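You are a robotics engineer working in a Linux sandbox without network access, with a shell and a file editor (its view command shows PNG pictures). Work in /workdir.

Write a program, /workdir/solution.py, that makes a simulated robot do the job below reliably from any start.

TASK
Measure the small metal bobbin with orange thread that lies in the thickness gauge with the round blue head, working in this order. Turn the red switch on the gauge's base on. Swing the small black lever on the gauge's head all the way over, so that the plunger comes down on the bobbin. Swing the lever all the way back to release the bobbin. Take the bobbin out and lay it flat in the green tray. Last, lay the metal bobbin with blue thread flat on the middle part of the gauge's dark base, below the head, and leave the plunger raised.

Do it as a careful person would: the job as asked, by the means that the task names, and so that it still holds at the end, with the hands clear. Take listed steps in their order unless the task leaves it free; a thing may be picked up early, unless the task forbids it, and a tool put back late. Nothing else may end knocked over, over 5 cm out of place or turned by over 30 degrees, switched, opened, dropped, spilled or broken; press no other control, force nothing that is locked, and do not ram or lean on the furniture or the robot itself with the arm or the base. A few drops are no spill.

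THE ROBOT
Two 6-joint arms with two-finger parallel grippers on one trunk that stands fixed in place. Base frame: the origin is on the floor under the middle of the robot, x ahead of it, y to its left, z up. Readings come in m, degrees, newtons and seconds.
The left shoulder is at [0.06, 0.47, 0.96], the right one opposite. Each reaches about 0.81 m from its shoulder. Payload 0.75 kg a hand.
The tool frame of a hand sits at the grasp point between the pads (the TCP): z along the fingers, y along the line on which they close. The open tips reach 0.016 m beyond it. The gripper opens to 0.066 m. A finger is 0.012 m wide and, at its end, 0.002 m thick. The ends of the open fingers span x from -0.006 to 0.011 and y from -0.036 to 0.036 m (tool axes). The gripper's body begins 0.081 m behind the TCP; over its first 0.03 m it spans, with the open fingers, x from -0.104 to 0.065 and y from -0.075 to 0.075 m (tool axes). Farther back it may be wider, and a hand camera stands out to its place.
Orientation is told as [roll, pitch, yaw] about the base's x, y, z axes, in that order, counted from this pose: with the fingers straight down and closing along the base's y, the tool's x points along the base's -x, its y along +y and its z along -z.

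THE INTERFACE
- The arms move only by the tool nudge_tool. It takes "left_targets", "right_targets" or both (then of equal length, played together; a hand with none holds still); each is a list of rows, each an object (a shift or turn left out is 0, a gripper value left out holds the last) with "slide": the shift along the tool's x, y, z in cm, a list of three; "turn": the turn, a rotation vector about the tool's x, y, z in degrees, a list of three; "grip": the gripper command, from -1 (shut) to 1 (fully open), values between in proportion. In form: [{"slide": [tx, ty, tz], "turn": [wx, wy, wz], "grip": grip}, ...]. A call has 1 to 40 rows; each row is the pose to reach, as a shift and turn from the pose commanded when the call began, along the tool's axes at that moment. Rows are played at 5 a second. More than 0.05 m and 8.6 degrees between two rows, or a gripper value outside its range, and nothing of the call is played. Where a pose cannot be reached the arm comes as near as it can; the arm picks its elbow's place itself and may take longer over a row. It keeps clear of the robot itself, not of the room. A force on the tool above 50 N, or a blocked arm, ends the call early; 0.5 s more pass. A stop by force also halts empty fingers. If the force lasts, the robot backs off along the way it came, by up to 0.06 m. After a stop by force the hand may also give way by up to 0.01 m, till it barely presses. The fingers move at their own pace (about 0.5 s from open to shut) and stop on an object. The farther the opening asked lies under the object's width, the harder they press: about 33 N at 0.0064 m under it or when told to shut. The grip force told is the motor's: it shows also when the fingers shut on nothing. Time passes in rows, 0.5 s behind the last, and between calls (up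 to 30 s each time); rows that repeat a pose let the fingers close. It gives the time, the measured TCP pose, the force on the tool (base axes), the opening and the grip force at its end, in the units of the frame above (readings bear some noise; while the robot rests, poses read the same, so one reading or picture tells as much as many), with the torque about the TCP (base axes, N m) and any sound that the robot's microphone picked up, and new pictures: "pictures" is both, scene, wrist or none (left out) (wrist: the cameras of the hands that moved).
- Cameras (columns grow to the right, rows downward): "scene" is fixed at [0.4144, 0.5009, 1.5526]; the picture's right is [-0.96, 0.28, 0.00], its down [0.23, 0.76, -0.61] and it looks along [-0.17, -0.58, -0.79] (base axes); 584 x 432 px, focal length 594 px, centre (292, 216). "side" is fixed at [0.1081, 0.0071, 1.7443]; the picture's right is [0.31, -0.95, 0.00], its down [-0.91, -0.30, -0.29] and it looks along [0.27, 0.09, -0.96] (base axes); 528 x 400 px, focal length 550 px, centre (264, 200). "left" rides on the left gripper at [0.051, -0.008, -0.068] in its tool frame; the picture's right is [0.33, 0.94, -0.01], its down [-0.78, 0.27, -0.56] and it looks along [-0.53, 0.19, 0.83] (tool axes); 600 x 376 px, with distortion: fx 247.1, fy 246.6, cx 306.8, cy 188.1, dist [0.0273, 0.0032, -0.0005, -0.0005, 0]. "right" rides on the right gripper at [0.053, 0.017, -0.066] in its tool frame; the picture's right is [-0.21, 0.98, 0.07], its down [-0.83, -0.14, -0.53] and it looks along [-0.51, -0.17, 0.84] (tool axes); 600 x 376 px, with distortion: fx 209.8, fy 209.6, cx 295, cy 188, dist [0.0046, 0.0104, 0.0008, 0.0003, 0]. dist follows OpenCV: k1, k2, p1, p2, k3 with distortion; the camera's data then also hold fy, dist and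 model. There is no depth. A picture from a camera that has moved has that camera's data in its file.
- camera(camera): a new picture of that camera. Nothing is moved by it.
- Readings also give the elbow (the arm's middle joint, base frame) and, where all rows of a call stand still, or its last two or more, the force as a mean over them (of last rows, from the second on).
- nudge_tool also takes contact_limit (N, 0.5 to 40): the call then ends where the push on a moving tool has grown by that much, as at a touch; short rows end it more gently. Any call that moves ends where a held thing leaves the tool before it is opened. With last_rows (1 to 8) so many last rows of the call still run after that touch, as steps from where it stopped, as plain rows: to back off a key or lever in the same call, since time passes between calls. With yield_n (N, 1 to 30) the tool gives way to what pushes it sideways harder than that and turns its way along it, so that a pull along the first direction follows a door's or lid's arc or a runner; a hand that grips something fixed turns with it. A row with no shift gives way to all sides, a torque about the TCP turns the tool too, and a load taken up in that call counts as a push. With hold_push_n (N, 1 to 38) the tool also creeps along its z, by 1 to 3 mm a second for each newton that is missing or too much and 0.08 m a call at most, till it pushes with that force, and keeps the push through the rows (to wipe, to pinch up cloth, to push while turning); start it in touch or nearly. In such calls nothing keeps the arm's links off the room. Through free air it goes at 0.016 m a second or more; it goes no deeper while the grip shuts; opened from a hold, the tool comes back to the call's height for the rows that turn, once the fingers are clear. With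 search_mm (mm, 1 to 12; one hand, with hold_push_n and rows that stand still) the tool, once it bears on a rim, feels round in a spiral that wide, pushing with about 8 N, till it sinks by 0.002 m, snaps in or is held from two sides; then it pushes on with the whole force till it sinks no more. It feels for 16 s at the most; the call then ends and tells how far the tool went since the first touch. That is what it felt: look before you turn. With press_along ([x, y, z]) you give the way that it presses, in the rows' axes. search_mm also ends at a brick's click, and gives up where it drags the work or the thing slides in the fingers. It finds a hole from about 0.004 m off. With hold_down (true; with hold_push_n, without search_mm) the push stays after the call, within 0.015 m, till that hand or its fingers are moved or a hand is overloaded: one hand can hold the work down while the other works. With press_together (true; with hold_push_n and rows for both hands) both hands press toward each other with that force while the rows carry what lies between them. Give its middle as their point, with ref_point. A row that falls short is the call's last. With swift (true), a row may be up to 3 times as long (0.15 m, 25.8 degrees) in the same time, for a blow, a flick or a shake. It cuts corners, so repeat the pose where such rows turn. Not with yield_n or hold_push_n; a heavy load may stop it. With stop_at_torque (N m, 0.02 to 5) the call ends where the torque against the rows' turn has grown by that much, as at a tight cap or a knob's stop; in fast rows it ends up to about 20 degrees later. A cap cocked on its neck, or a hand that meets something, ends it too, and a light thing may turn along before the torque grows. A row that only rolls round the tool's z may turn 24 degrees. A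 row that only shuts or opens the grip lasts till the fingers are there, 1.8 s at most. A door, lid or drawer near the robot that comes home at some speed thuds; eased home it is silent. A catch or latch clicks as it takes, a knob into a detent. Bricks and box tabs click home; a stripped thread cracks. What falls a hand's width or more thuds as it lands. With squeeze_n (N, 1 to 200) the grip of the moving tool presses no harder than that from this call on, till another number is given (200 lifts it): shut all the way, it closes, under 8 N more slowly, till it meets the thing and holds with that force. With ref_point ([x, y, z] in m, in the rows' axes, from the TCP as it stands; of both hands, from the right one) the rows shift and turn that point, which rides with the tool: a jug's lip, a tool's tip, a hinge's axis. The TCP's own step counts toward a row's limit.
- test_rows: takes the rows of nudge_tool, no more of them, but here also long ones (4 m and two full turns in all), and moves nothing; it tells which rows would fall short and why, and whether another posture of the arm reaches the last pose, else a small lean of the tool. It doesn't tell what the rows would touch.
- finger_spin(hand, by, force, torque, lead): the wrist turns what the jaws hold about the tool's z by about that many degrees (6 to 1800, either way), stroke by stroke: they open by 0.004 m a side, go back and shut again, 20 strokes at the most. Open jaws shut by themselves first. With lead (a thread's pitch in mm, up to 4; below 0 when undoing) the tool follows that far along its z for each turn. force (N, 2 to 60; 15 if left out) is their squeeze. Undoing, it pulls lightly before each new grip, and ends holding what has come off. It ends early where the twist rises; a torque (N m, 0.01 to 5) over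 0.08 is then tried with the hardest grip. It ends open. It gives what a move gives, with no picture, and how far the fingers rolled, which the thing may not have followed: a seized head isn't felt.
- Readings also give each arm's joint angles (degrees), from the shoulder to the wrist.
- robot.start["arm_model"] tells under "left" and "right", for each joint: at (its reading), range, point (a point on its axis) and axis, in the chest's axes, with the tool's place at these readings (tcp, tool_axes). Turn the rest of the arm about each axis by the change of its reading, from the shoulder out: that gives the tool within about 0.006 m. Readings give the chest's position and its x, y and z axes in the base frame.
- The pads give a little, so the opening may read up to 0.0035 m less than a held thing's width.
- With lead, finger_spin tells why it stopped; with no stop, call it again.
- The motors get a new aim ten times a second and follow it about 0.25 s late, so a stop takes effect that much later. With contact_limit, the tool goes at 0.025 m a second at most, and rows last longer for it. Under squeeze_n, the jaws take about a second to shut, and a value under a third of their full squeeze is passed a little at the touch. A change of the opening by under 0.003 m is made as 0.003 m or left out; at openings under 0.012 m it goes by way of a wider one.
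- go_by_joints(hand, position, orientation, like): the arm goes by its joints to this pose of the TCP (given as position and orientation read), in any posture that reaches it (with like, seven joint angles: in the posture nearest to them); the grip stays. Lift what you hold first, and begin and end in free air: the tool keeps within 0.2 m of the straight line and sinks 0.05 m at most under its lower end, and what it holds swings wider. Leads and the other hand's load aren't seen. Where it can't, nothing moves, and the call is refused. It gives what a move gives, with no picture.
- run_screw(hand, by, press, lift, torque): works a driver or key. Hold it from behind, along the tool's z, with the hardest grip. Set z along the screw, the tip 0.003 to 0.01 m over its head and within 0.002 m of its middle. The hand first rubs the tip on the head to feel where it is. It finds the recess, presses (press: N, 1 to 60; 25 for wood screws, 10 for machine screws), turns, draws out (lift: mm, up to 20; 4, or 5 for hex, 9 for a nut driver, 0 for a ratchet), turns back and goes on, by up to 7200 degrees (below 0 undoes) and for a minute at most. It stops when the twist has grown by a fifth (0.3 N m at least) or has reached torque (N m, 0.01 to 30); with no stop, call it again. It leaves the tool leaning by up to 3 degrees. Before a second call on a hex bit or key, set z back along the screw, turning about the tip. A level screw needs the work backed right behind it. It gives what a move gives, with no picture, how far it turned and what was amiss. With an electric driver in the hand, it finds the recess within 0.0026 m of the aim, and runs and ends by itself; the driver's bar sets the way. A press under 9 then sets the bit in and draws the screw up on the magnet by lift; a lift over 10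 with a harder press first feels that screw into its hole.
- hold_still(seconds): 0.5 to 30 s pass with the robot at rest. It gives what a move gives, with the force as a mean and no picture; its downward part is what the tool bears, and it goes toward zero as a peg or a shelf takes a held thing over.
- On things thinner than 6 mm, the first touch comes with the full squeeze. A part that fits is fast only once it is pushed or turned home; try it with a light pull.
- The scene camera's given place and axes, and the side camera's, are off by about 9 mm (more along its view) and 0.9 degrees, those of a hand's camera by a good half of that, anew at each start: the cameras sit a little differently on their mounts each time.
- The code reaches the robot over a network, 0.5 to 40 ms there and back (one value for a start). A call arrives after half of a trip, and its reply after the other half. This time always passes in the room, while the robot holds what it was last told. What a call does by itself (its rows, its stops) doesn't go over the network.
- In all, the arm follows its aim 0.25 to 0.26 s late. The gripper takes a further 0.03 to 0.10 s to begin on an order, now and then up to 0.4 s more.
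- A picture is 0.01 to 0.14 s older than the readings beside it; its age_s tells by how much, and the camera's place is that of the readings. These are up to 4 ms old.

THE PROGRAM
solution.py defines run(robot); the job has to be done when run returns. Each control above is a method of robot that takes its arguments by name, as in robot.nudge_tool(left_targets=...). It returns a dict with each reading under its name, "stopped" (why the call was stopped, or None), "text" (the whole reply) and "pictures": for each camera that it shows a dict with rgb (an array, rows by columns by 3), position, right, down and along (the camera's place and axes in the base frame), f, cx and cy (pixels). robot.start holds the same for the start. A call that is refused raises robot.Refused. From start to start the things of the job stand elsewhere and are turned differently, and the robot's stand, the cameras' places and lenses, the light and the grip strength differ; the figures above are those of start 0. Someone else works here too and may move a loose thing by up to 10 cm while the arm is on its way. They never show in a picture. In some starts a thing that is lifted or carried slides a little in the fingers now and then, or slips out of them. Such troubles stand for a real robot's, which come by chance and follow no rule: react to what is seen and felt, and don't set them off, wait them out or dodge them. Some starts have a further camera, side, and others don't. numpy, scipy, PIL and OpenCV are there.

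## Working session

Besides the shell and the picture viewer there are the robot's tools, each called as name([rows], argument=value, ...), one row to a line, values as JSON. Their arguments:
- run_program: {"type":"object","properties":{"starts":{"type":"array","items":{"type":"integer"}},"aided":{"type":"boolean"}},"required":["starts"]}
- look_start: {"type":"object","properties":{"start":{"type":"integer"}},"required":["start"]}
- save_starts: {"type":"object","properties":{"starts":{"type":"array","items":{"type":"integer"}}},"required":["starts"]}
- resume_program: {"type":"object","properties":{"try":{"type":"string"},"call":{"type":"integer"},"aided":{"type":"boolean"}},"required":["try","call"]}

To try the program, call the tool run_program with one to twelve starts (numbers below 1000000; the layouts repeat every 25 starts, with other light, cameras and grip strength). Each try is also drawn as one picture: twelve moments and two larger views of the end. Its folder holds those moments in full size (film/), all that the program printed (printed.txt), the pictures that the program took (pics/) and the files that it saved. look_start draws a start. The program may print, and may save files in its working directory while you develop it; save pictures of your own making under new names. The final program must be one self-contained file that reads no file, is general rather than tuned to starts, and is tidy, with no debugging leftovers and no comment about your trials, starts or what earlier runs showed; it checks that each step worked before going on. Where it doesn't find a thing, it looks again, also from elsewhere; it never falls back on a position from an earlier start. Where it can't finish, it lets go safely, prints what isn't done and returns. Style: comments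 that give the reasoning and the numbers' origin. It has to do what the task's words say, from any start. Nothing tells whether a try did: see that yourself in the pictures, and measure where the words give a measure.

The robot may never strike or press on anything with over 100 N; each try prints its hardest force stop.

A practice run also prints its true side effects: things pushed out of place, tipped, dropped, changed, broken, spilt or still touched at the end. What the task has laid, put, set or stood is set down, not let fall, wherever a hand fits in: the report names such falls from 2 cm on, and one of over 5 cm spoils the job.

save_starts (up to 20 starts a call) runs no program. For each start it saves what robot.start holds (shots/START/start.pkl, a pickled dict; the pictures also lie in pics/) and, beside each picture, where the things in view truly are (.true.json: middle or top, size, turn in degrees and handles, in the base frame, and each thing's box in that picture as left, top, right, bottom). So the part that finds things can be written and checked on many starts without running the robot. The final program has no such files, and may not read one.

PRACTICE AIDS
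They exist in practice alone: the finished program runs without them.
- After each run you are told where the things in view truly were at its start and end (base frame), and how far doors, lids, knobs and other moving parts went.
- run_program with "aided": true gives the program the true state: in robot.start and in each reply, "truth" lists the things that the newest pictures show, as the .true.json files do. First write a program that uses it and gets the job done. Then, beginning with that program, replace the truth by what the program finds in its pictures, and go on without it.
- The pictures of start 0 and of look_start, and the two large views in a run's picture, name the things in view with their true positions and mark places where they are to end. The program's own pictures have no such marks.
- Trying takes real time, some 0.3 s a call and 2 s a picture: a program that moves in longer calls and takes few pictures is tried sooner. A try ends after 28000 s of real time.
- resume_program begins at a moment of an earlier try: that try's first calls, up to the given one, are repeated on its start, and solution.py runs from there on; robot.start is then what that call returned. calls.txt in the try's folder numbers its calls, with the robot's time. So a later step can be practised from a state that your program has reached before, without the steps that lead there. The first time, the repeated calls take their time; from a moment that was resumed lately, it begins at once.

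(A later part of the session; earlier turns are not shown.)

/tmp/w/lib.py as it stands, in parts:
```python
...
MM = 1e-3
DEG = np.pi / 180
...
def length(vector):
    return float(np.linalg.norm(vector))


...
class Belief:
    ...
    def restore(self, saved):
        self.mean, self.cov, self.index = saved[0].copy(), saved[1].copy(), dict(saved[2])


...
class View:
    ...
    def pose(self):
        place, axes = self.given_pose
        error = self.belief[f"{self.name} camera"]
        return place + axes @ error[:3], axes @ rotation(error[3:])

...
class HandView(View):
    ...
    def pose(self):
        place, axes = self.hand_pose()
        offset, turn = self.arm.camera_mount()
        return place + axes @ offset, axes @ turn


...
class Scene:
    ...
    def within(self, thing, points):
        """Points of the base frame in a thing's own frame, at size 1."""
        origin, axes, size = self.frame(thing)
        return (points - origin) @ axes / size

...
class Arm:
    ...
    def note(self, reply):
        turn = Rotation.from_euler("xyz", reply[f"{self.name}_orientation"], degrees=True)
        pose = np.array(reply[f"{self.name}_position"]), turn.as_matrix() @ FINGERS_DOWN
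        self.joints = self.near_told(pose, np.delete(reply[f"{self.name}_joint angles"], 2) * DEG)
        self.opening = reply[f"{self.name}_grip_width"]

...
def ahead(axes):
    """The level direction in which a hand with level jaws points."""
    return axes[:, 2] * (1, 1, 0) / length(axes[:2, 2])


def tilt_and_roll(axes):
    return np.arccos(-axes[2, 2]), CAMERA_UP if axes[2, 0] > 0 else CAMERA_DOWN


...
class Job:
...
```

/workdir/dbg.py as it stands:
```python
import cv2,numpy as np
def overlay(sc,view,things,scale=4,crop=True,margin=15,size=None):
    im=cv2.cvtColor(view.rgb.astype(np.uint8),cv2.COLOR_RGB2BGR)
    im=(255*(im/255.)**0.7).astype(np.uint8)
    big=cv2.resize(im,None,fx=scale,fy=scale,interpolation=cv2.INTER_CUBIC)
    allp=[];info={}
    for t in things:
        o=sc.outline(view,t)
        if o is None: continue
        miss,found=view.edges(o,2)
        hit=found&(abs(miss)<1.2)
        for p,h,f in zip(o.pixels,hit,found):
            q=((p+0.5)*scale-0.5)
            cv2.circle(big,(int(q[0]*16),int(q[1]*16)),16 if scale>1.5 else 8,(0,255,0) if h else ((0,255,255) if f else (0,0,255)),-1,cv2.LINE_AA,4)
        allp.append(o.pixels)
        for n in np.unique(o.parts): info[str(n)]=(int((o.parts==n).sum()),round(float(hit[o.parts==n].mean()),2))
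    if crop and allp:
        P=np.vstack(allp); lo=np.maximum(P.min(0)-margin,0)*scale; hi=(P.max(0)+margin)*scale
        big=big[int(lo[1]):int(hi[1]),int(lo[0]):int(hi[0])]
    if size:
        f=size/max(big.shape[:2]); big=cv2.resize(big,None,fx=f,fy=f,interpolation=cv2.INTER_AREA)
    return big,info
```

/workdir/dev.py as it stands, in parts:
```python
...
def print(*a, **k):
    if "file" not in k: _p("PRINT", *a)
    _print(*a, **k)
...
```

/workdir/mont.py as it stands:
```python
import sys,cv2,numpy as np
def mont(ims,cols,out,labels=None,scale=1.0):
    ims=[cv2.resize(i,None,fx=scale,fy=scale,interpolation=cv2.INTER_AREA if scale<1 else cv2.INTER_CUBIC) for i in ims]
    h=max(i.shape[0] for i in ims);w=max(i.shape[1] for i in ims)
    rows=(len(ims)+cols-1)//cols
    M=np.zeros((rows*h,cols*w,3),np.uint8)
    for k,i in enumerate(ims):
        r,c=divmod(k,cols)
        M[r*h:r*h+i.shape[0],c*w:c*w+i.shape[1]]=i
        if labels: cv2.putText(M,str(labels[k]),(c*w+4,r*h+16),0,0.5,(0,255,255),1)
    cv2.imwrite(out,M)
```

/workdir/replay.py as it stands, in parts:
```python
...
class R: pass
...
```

run_program(starts=[507,532,504,513,519,529], aided=true)

```text
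start 507: the program ran to its end; ended at 497 s after 209 calls; force stops 0; side effects: none; picture: runs/022_start507/film.png
truly, at the start (base frame, m): thickness gauge power switch middle [0.383, -0.014, 0.779], turned to 0.0 degrees (shut 0.0, open 90.0); thickness gauge lift lever middle [0.407, 0.063, 0.918], turned to 70.0 degrees (shut 0.0, open 70.0); bobbin middle [0.41, 0.029, 0.772], turned 176.0 degrees; green work tray top [0.371, -0.229, 0.744], turned -40.0 degrees; bobbin middle [0.339, 0.111, 0.744], turned -106.0 degrees; thickness gauge anvil top [0.41, 0.029, 0.768], turned -94.0 degrees; thickness gauge plunger middle [0.409, 0.021, 0.824], slid to 0.0184 (shut 0.0, open 0.02); thickness gauge middle [0.433, 0.02, 0.847], turned -94.0 degrees; work tray middle [0.371, -0.229, 0.759], turned -40.0 degrees
truly, at the end (base frame, m): thickness gauge power switch middle [0.383, -0.014, 0.779], turned to 90.0 degrees (shut 0.0, open 90.0); thickness gauge lift lever middle [0.407, 0.064, 0.918], turned to 70.0 degrees (shut 0.0, open 70.0); bobbin middle [0.373, -0.231, 0.748], turned 130.0 degrees; green work tray top [0.371, -0.229, 0.744], turned -40.0 degrees; bobbin middle [0.406, 0.022, 0.772], turned -165.0 degrees; thickness gauge anvil top [0.409, 0.029, 0.768], turned -94.0 degrees
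truly, parts that move: thickness gauge power switch turns from 0 (shut) to 90 (open) degrees: 0 at the start, 0 to 90 on the way, 90 at the end; thickness gauge lift lever turns from 0 (shut) to 70 (open) degrees: 70 at the start, -0 to 70 on the way, 70 at the end; thickness gauge plunger slides from 0 (shut) to 20 (open) mm: 18.4 at the start, 7.9 to 18.4 on the way, 18.3 at the end; needles drawer slides from 0 (shut) to 305 (open) mm: 0 at the start, 0 to 0 on the way, 0 at the end; multimeter range dial turns from 0 (shut) to 120 (open) degrees: 0 at the start, 0 to 0 on the way, 0 at the end; fuses drawer slides from 0 (shut) to 305 (open) mm: 0 at the start, 0 to 0 on the way, 0 at the end; snap press lever turns from 0 (shut) to 55 (open) degrees: -0 at the start, -0 to -0 on the way, -0 at the end; cooling fan rotor turns from 0 (shut) to 360 (open) degrees: 0 at the start, 0 to 0 on the way, 0 at the end
Done.

start 532: the program ran to its end; ended at 468 s after 191 calls; force stops 0; side effects: none; picture: runs/022_start532/film.png
truly, at the start (base frame, m): thickness gauge power switch middle [0.383, -0.014, 0.779], turned to 0.0 degrees (shut 0.0, open 90.0); thickness gauge lift lever middle [0.407, 0.063, 0.918], turned to 70.0 degrees (shut 0.0, open 70.0); bobbin middle [0.41, 0.029, 0.772], turned 176.0 degrees; green work tray top [0.371, -0.229, 0.744], turned -40.0 degrees; bobbin middle [0.339, 0.111, 0.744], turned -106.0 degrees; thickness gauge anvil top [0.41, 0.029, 0.768], turned -94.0 degrees; thickness gauge plunger middle [0.409, 0.021, 0.824], slid to 0.0184 (shut 0.0, open 0.02); thickness gauge middle [0.433, 0.02, 0.847], turned -94.0 degrees; work tray middle [0.371, -0.229, 0.759], turned -40.0 degrees
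truly, at the end (base frame, m): thickness gauge power switch middle [0.382, -0.013, 0.779], turned to 90.0 degrees (shut 0.0, open 90.0); thickness gauge lift lever middle [0.408, 0.064, 0.918], turned to 70.0 degrees (shut 0.0, open 70.0); bobbin middle [0.372, -0.229, 0.748], turned 129.0 degrees; green work tray top [0.371, -0.229, 0.744], turned -40.0 degrees; bobbin middle [0.408, 0.026, 0.772], turned -164.0 degrees; thickness gauge anvil top [0.41, 0.03, 0.768], turned -96.0 degrees
truly, parts that move: thickness gauge power switch turns from 0 (shut) to 90 (open) degrees: 0 at the start, 0 to 90 on the way, 90 at the end; thickness gauge lift lever turns from 0 (shut) to 70 (open) degrees: 70 at the start, -0 to 70 on the way, 70 at the end; thickness gauge plunger slides from 0 (shut) to 20 (open) mm: 18.4 at the start, 7.9 to 18.4 on the way, 18.3 at the end; multimeter range dial turns from 0 (shut) to 120 (open) degrees: 0 at the start, 0 to 0 on the way, 0 at the end; snap press lever turns from 0 (shut) to 55 (open) degrees: -0 at the start, -0 to -0 on the way, -0 at the end; snap press ram slides from 0 (shut) to 28 (open) mm: -0 at the start, -0 to -0 on the way, -0 at the end; cooling fan rotor turns from 0 (shut) to 360 (open) degrees: 0 at the start, 0 to 0 on the way, 0 at the end
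Done.

start 504: the program ran to its end; ended at 623 s after 223 calls; force stops 0; side effects: none; picture: runs/022_start504/film.png
truly, at the start (base frame, m): thickness gauge power switch middle [0.341, 0.024, 0.782], turned to 0.0 degrees (shut 0.0, open 90.0); thickness gauge lift lever middle [0.359, 0.103, 0.922], turned to 70.0 degrees (shut 0.0, open 70.0); bobbin middle [0.365, 0.069, 0.775], turned 179.0 degrees; green work tray top [0.376, -0.186, 0.746], turned 173.0 degrees; bobbin middle [0.245, 0.134, 0.747], turned -89.0 degrees; thickness gauge anvil top [0.365, 0.069, 0.771], turned -91.0 degrees; thickness gauge plunger middle [0.364, 0.061, 0.827], slid to 0.0185 (shut 0.0, open 0.02); thickness gauge middle [0.388, 0.061, 0.85], turned -91.0 degrees; work tray middle [0.376, -0.186, 0.761], turned 173.0 degrees; snap press lever middle [0.717, 0.169, 1.042], turned to -0.0 degrees (shut 0.0, open 55.0); bodysuit tab middle [0.544, 0.181, 0.743], its own corners [[0.599, 0.243, 0.743], [0.486, 0.241, 0.743], [0.489, 0.118, 0.743], [0.602, 0.12, 0.743]], 100% lying open; multimeter range dial middle [0.576, -0.138, 0.782], turned to 0.0 degrees (shut 0.0, open 120.0); snap stud middle [0.541, 0.307, 0.752], turned 179.0 degrees; needle plate middle [0.547, 0.021, 0.745], turned -111.0 degrees; snap stud middle [0.541, 0.33, 0.752], turned 179.0 degrees; stud dish middle [0.541, 0.331, 0.749], turned -93.0 degrees
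truly, at the end (base frame, m): thickness gauge power switch middle [0.342, 0.023, 0.782], turned to 90.0 degrees (shut 0.0, open 90.0); thickness gauge lift lever middle [0.36, 0.103, 0.922], turned to 70.0 degrees (shut 0.0, open 70.0); bobbin middle [0.378, -0.186, 0.751], turned 179.0 degrees; green work tray top [0.376, -0.186, 0.746], turned 173.0 degrees; bobbin middle [0.354, 0.063, 0.775], turned -12.0 degrees; thickness gauge anvil top [0.365, 0.068, 0.771], turned -90.0 degrees
truly, parts that move: thickness gauge power switch turns from 0 (shut) to 90 (open) degrees: 0 at the start, 0 to 90 on the way, 90 at the end; thickness gauge lift lever turns from 0 (shut) to 70 (open) degrees: 70 at the start, -0 to 70 on the way, 70 at the end; thickness gauge plunger slides from 0 (shut) to 20 (open) mm: 18.5 at the start, 8 to 18.5 on the way, 13.2 at the end; snap press lever turns from 0 (shut) to 55 (open) degrees: -0 at the start, -0 to -0 on the way, -0 at the end; multimeter range dial turns from 0 (shut) to 120 (open) degrees: 0 at the start, 0 to 0 on the way, 0 at the end; snap press ram slides from 0 (shut) to 29 (open) mm: -0 at the start, -0 to -0 on the way, -0 at the end; fuses drawer slides from 0 (shut) to 307 (open) mm: 0 at the start, 0 to 0 on the way, 0 at the end; cooling fan rotor turns from 0 (shut) to 360 (open) degrees: -0 at the start, -0 to -0 on the way, -0 at the end
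Done.

start 513: the program ran to its end; ended at 878 s after 323 calls; force stops 0; side effects: none; picture: runs/022_start513/film.png
truly, at the start (base frame, m): thickness gauge power switch middle [0.308, -0.121, 0.793], turned to 0.0 degrees (shut 0.0, open 90.0); thickness gauge lift lever middle [0.332, -0.043, 0.934], turned to 70.0 degrees (shut 0.0, open 70.0); bobbin middle [0.335, -0.078, 0.786], turned 176.0 degrees; green work tray top [0.308, -0.245, 0.757], turned 85.0 degrees; bobbin middle [0.303, 0.062, 0.758], turned 20.0 degrees; thickness gauge anvil top [0.335, -0.078, 0.782], turned -94.0 degrees; thickness gauge plunger middle [0.335, -0.086, 0.838], slid to 0.0187 (shut 0.0, open 0.02); thickness gauge middle [0.358, -0.087, 0.862], turned -94.0 degrees; work tray middle [0.308, -0.245, 0.772], turned 85.0 degrees; multimeter range dial middle [0.535, -0.299, 0.793], turned to 0.0 degrees (shut 0.0, open 120.0); snap press lever middle [0.696, 0.001, 1.055], turned to -0.0 degrees (shut 0.0, open 55.0); needle plate middle [0.515, -0.137, 0.755], turned -114.0 degrees; bodysuit tab middle [0.523, 0.023, 0.754], its own corners [[0.582, 0.083, 0.754], [0.469, 0.088, 0.754], [0.464, -0.036, 0.754], [0.577, -0.041, 0.754]], 100% lying open; snap stud middle [0.528, 0.151, 0.762], turned 176.0 degrees; multimeter middle [0.541, -0.3, 0.772], turned -94.0 degrees; snap stud middle [0.529, 0.174, 0.762], turned 176.0 degrees
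truly, at the end (base frame, m): thickness gauge power switch middle [0.308, -0.122, 0.793], turned to 90.0 degrees (shut 0.0, open 90.0); thickness gauge lift lever middle [0.332, -0.043, 0.934], turned to 70.0 degrees (shut 0.0, open 70.0); bobbin middle [0.308, -0.243, 0.761], turned 152.0 degrees; green work tray top [0.308, -0.245, 0.757], turned 85.0 degrees; bobbin middle [0.32, -0.082, 0.786], turned -98.0 degrees; thickness gauge anvil top [0.335, -0.078, 0.782], turned -94.0 degrees
truly, parts that move: thickness gauge power switch turns from 0 (shut) to 90 (open) degrees: 0 at the start, 0 to 90 on the way, 90 at the end; thickness gauge lift lever turns from 0 (shut) to 70 (open) degrees: 70 at the start, 0.2 to 70 on the way, 70 at the end; thickness gauge plunger slides from 0 (shut) to 20 (open) mm: 18.7 at the start, 8 to 18.7 on the way, 18.4 at the end; multimeter range dial turns from 0 (shut) to 120 (open) degrees: 0 at the start, 0 to 0 on the way, 0 at the end; snap press lever turns from 0 (shut) to 55 (open) degrees: -0 at the start, -0 to -0 on the way, -0 at the end; snap press ram slides from 0 (shut) to 29 (open) mm: -0 at the start, -0 to -0 on the way, -0 at the end; cooling fan rotor turns from 0 (shut) to 360 (open) degrees: -0 at the start, -0 to -0 on the way, -0 at the end
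Starting the step over: the gauge is not seen where it was.
Done.

start 519: the program ran to its end; ended at 674 s after 230 calls; force stops 0; side effects: none; picture: runs/022_start519/film.png
truly, at the start (base frame, m): thickness gauge power switch middle [0.358, -0.14, 0.776], turned to 0.0 degrees (shut 0.0, open 90.0); thickness gauge lift lever middle [0.385, -0.064, 0.915], turned to 70.0 degrees (shut 0.0, open 70.0); bobbin middle [0.387, -0.098, 0.769], turned 173.0 degrees; green work tray top [0.375, -0.357, 0.741], turned -166.0 degrees; bobbin middle [0.345, -0.015, 0.742], turned 63.0 degrees; thickness gauge anvil top [0.387, -0.098, 0.765], turned -97.0 degrees; thickness gauge plunger middle [0.386, -0.106, 0.821], slid to 0.0184 (shut 0.0, open 0.02); thickness gauge middle [0.409, -0.108, 0.844], turned -97.0 degrees; work tray middle [0.375, -0.357, 0.756], turned -166.0 degrees
truly, at the end (base frame, m): thickness gauge power switch middle [0.358, -0.14, 0.776], turned to 90.0 degrees (shut 0.0, open 90.0); thickness gauge lift lever middle [0.385, -0.063, 0.915], turned to 70.0 degrees (shut 0.0, open 70.0); bobbin middle [0.377, -0.355, 0.745], turned 154.0 degrees; green work tray top [0.375, -0.357, 0.741], turned -166.0 degrees; bobbin middle [0.371, -0.099, 0.769], turned 68.0 degrees; thickness gauge anvil top [0.387, -0.098, 0.765], turned -97.0 degrees
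truly, parts that move: thickness gauge power switch turns from 0 (shut) to 90 (open) degrees: 0 at the start, 0 to 90 on the way, 90 at the end; thickness gauge lift lever turns from 0 (shut) to 70 (open) degrees: 70 at the start, -0 to 70 on the way, 70 at the end; thickness gauge plunger slides from 0 (shut) to 20 (open) mm: 18.4 at the start, 7.9 to 18.4 on the way, 18.2 at the end; multimeter range dial turns from 0 (shut) to 120 (open) degrees: 0 at the start, 0 to 0 on the way, 0 at the end; snap press lever turns from 0 (shut) to 55 (open) degrees: -0 at the start, -0 to -0 on the way, -0 at the end; snap press ram slides from 0 (shut) to 28 (open) mm: -0 at the start, -0 to -0 on the way, -0 at the end; fuses drawer slides from 0 (shut) to 305 (open) mm: 0 at the start, 0 to 0 on the way, 0 at the end; cooling fan rotor turns from 0 (shut) to 360 (open) degrees: -0 at the start, -0 to -0 on the way, -0 at the end
Starting the step over: the gauge is not seen where it was.
Starting the step over: the right arm cannot follow the line.
Done.

start 529: the program ran to its end; ended at 670 s after 240 calls; force stops 0; side effects: none; picture: runs/022_start529/film.png
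truly, at the start (base frame, m): thickness gauge power switch middle [0.341, 0.024, 0.782], turned to 0.0 degrees (shut 0.0, open 90.0); thickness gauge lift lever middle [0.359, 0.103, 0.922], turned to 70.0 degrees (shut 0.0, open 70.0); bobbin middle [0.365, 0.069, 0.775], turned 179.0 degrees; green work tray top [0.376, -0.186, 0.746], turned 173.0 degrees; bobbin middle [0.245, 0.134, 0.747], turned -89.0 degrees; thickness gauge anvil top [0.365, 0.069, 0.771], turned -91.0 degrees; thickness gauge plunger middle [0.364, 0.061, 0.827], slid to 0.0185 (shut 0.0, open 0.02); thickness gauge middle [0.388, 0.061, 0.85], turned -91.0 degrees; work tray middle [0.376, -0.186, 0.761], turned 173.0 degrees; snap press lever middle [0.717, 0.169, 1.042], turned to -0.0 degrees (shut 0.0, open 55.0)
truly, at the end (base frame, m): thickness gauge power switch middle [0.34, 0.026, 0.782], turned to 90.0 degrees (shut 0.0, open 90.0); thickness gauge lift lever middle [0.36, 0.105, 0.922], turned to 70.0 degrees (shut 0.0, open 70.0); bobbin middle [0.38, -0.184, 0.751], turned 163.0 degrees; green work tray top [0.376, -0.186, 0.746], turned 173.0 degrees; bobbin middle [0.364, 0.063, 0.775], turned -61.0 degrees; thickness gauge anvil top [0.365, 0.071, 0.771], turned -91.0 degrees
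truly, parts that move: thickness gauge power switch turns from 0 (shut) to 90 (open) degrees: 0 at the start, 0 to 90 on the way, 90 at the end; thickness gauge lift lever turns from 0 (shut) to 70 (open) degrees: 70 at the start, 0.1 to 70 on the way, 70 at the end; thickness gauge plunger slides from 0 (shut) to 20 (open) mm: 18.5 at the start, 8 to 18.7 on the way, 18.7 at the end; snap press lever turns from 0 (shut) to 55 (open) degrees: -0 at the start, -0 to -0 on the way, -0 at the end; multimeter range dial turns from 0 (shut) to 120 (open) degrees: 0 at the start, 0 to 0 on the way, 0 at the end; cooling fan rotor turns from 0 (shut) to 360 (open) degrees: -0 at the start, -0 to -0 on the way, -0 at the end; fuses drawer slides from 0 (shut) to 307 (open) mm: 0 at the start, 0 to 0 on the way, 0 at the end; snap press ram slides from 0 (shut) to 29 (open) mm: -0 at the start, -0 to -0 on the way, -0 at the end
Done.
```

```bash
cd /workdir && export OMP_NUM_THREADS=1 && cat > t_pl.py <<'E'
from replay import *
d='runs/'+sys.argv[1]; st,log,S=pickle.load(open(d+'/log.pkl','rb')); r=R(); r.start=st; j=Job(r); last=None
for i,(n,kw,rep) in enumerate(log):
    if isinstance(rep,str) or i+1<int(sys.argv[2]) or n=='camera': continue
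    p=[t.get('now') for t in rep.get('truth',[]) if 'plunger' in t['name']]
    sv,loc,rests,name,q,op=S[max(k for k in S if k<=i)]; j.scene.belief.restore(sv); a=j.arms[name=='right']; a.note(rep); P,A=a.pose(); tip=j.scene.within('gauge',P)/MM
    if np.abs(tip).max()<60: t,ro=tilt_and_roll(A); h=ahead(A); print(i+1,p,name,tip.round(1),'tilt',round(t/DEG),'roll',round(ro/DEG),'head',round((np.arctan2(h[1],h[0])-j.scene.heading)/DEG),'open',a.opening)
E
python3 t_pl.py 022_start504 150; grep -B7 -A3 "not seen\|cannot follow" runs/022_start51[39]/dev.txt | cut -c26-190
```

```text
160 [0.0183] right [-24.4   6.8  24.7] tilt 56 roll 0 head 0 open 0.0521
162 [0.0183] right [-23.9   7.3  25.8] tilt 56 roll 0 head 0 open 0.0311
163 [0.0183] right [-7.4  7.7 12.5] tilt 56 roll 0 head 0 open 0.0311
164 [0.0183] right [3.3 7.1 6.1] tilt 56 roll 0 head 0 open 0.0311
165 [0.0183] right [4.  5.2 5.2] tilt 56 roll 0 head 0 open 0.0311
166 [0.0183] right [4.2 6.9 6.3] tilt 56 roll 0 head 0 open 0.0311
167 [0.0175] right [3.4 2.7 5.2] tilt 56 roll 0 head 0 open 0.0208
168 [0.0175] right [3.3 1.6 5.2] tilt 56 roll 0 head 0 open 0.0184
206 [0.0175] left [-31.9  19.1  24.5] tilt 56 roll 180 head -40 open 0.0184
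208 [0.0175] left [-23.7  14.3  19.2] tilt 56 roll 180 head -40 open 0.0184
210 [0.014] left [-10.    1.1  12. ] tilt 55 roll 180 head -40 open 0.0184
211 [0.014] left [-10.    1.1  12. ] tilt 55 roll 180 head -40 open 0.0184
212 [0.0131] left [-10.2   0.9  11.1] tilt 55 roll 180 head -40 open 0.0184
213 [0.0131] left [-10.1   0.9  11. ] tilt 55 roll 180 head -40 open 0.0184
214 [0.0132] left [-10.    0.8  11.2] tilt 55 roll 180 head -40 open 0.0184
215 [0.0133] left [-9.7  0.5 11.3] tilt 55 roll 180 head -40 open 0.0184
216 [0.0133] left [-9.6  0.6 11.3] tilt 56 roll 180 head -40 open 0.0184
217 [0.0133] left [-8.3 -0.2 11. ] tilt 56 roll 180 head -40 open 0.0184
218 [0.0132] left [-4.1 -0.3 13. ] tilt 56 roll 180 head -40 open 0.0284
219 [0.0132] left [-31.5  21.   28.8] tilt 56 roll 180 head -40 open 0.0284
220 [0.0132] left [-32.   20.7  28.7] tilt 56 roll 180 head -40 open 0.0284
-[132]   swing left 1 err [ 0.1  0.1  0.4 -0.3 -0.1  0.4]
-[133] look ['g0.99', 't0.92'] tip [-101.2    0.4  181.3] corr [-0.5 -0.1 -0.1] k 0.9396
-[133] PLAN left lever_ways 3.3 [ 80.  -0. -60.   0.  90.] q [ 64.  26. 136.   3. -71. -90.]
-[136]   swing left 3 err [-0.  -0.1  0.  -0.1 -0.1 -0.2]
-[137] look ['g0.76', 't1.00'] tip [-73.1 109.1 147.9] corr [-0.1 -1.2  1.6] k 0.9406
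-[137] lever 0.7 [1.4] [0.0082]
-[138]   follow err [ 0.3 -0.6  1.5] 0.3 F [-5.1  9.9  3.9]
:[139] PRINT Starting the step over: the gauge is not seen where it was.
-[142] find_gauge [338.6 -79.  783.3  -4.3  94.1]
-[142] PLAN left viewing_ways 4.1 [ 0. 65.] q [ 97.  40.  65. -62.  87. -75.]
-[143]   grip 66 66.0 0.1

-[11]   swing right 1 err [ 0.   0.2  0.1  0.1 -0.1  0.1]
-[12] look ['g0.95', 't0.93'] tip [-103.8   -0.6  183.3] corr [-0.1 -0.1  0.8] k 0.9196
-[12] PLAN right switch_ways 2.7 [ 105. -110.   52.    0.] q [  18.   23.  121. -109.  -56.   42.]
-[16]   swing right 3 err [-0.  -0.2  0.2 -0.1  0.4 -0.4]
-[17] look ['g0.51', 'g0.51', 'g0.54', 't0.00'] tip [ -9.1 -98.9  76.3] corr [-0.9  4.1  8. ] k 0.9267
-[17] switch None [45.0]
-[18]   follow err [0.8 0.2 0.2] 0.3 F [-9.4 -7.   6.9]
:[19] PRINT Starting the step over: the gauge is not seen where it was.
-[22] find_gauge [ 383.8 -106.4  764.8   -6.1   92.7]
-[22] PLAN right viewing_ways 4.1 [ 0. 65.] q [ 94.  19. 104. -64.  84. -59.]
-[23]   grip 66 66.0 0.1

-[28] PLAN right viewing_ways 4.3 [ 0. 65.] q [ 85.  22. 107. -70.  75. -57.]
-[29]   swing right 1 err [ 0.1 -0.1  0.1  0.2 -0.1  0.3]
-[30] look ['g0.98', 't0.95'] tip [-102.9   -0.2  184.4] corr [0.2 0.1 0.4] k 0.927
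-[30] PLAN right switch_ways 2.3 [ 45. -94.  44. 180.] q [  56.    7.  142. -135.   16.  -35.]
-[32]   swing right 3 err [ 0.   0.   0.1 -0.8 -0.1  0.8]
-[33] look ['g0.98', 't0.41'] tip [-65.2 -78.2  75.8] corr [ 0.1  0.8 -0.7] k 0.9271
-[33] switch 48.7 [45.0]
:[33] PRINT Starting the step over: the right arm cannot follow the line.
-[34] PLAN right switch_ways 2.1 [ 108.7 -113.7   52.     0. ] q [  18.   25.  118. -113.  -58.   41.]
-[37]   swing right 3 err [ 0.1 -0.1  0.  -0.   0.3  0.1]
-[38] look ['g0.64', 't0.00'] tip [  -3.5 -100.7   69.7] corr [ 0.4 -0.6  1.6] k 0.9271
```

```bash
cd /workdir && export OMP_NUM_THREADS=1 && cat > t_pl2.py <<'E'
from replay import *
N=0
for d in sorted(glob.glob(sys.argv[1])):
  try: st,log,S=pickle.load(open(d+'/log.pkl','rb'))
  except: continue
  if not st.get('truth'): continue
  r=R(); r.start=st; j=Job(r); last=None; la=None; N+=1
  for i,(n,kw,rep) in enumerate(log):
    if isinstance(rep,str) or n=='camera': continue
    p=[t.get('now') for t in rep.get('truth',[]) if 'plunger' in t['name']]; an=[np.array(t['top']) for t in rep.get('truth',[]) if 'anvil' in t['name']]
    ks=[k for k in S if k<=i]
    dp=(p[0]-last)*1000 if p and last else 0; da=length(an[0]-la)*1000 if an and la is not None else 0
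    if ks and (abs(dp)>0.15 or da>1.5) and 'orange' in S[max(ks)][2]:
      sv,loc,rests,name,q,op=S[max(ks)]; j.scene.belief.restore(sv); a=j.arms[name=='right']; a.note(rep); P,A=a.pose(); tip=j.scene.within('gauge',P)/MM
      t,ro=tilt_and_roll(A); h=ahead(A); print(d[5:],i+1,round(dp,1),round(da),name,tip.round(1),'tilt',round(t/DEG),'roll',round(ro/DEG),'head',round((np.arctan2(h[1],h[0])-j.scene.heading)/DEG),'open',a.opening)
    if p: last=p[0]
    if an: la=an[0]
print(N)
E
python3 t_pl2.py 'runs/0[12]*'; python3 - <<'E'
import json
print([t for t in json.load(open('/workdir/shots/0/pics/000_scene.true.json')) if 'plunger' in t['name'] or 'bobbin'==t['name']][:3])
E
```

```text
013_start0 163 -0.2 1 right [5.4 2.7 5.9] tilt 54 roll 180 head 0 open 0.0206
013_start3 151 0.2 0 right [4.1 3.9 6.1] tilt 54 roll 180 head 0 open 0.0213
013_start7 171 -0.7 0 right [5.2 2.2 5.7] tilt 52 roll 180 head 0 open 0.021
013_start7 261 0.8 0 right [-1.8  1.9 11.4] tilt 56 roll 180 head 120 open 0.0183
018_start301 118 -0.5 0 right [ 3.4  0.9 10.1] tilt 60 roll 0 head 0 open 0.0205
018_start301 120 0.2 0 right [ 3.9  1.8 10.3] tilt 60 roll 0 head 0 open 0.0205
018_start304 194 -1.6 11 left [ 1.1 -1.3 10. ] tilt 54 roll 0 head 0 open 0.0185
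018_start304 198 0.5 0 left [3.2 1.3 7.5] tilt 54 roll 0 head 0 open 0.0185
019_start300 31 0.5 0 right [4.5 3.2 6.3] tilt 54 roll 180 head 0 open 0.0212
019_start307 139 -5.3 0 right [-12.    6.2  10.4] tilt 55 roll 0 head 1 open 0.0183
019_start307 140 -0.4 0 right [-12.    6.4  10.3] tilt 55 roll 0 head 1 open 0.0183
019_start307 141 -0.8 0 right [-11.3   5.    9.4] tilt 55 roll 0 head 1 open 0.0183
019_start307 142 -0.2 0 right [-11.3   5.    9.7] tilt 55 roll 0 head 1 open 0.0183
019_start307 146 -3.0 0 right [-10.7   7.4   9.1] tilt 55 roll 0 head 1 open 0.0183
019_start307 147 -0.3 0 right [-10.9   7.4   8.9] tilt 55 roll 0 head 1 open 0.0284
022_start504 167 -0.8 0 right [3.4 2.7 5.2] tilt 56 roll 0 head 0 open 0.0208
022_start504 210 -3.5 0 left [-10.    1.1  12. ] tilt 55 roll 180 head -40 open 0.0184
022_start504 212 -0.9 0 left [-10.2   0.9  11.1] tilt 55 roll 180 head -40 open 0.0184
022_start529 232 0.4 0 left [-1.5 -1.9 16.2] tilt 58 roll 180 head -90 open 0.0184
52Traceback (most recent call last):
  File "<stdin>", line 2, in <module>
TypeError: string indices must be integers, not 'str'
```

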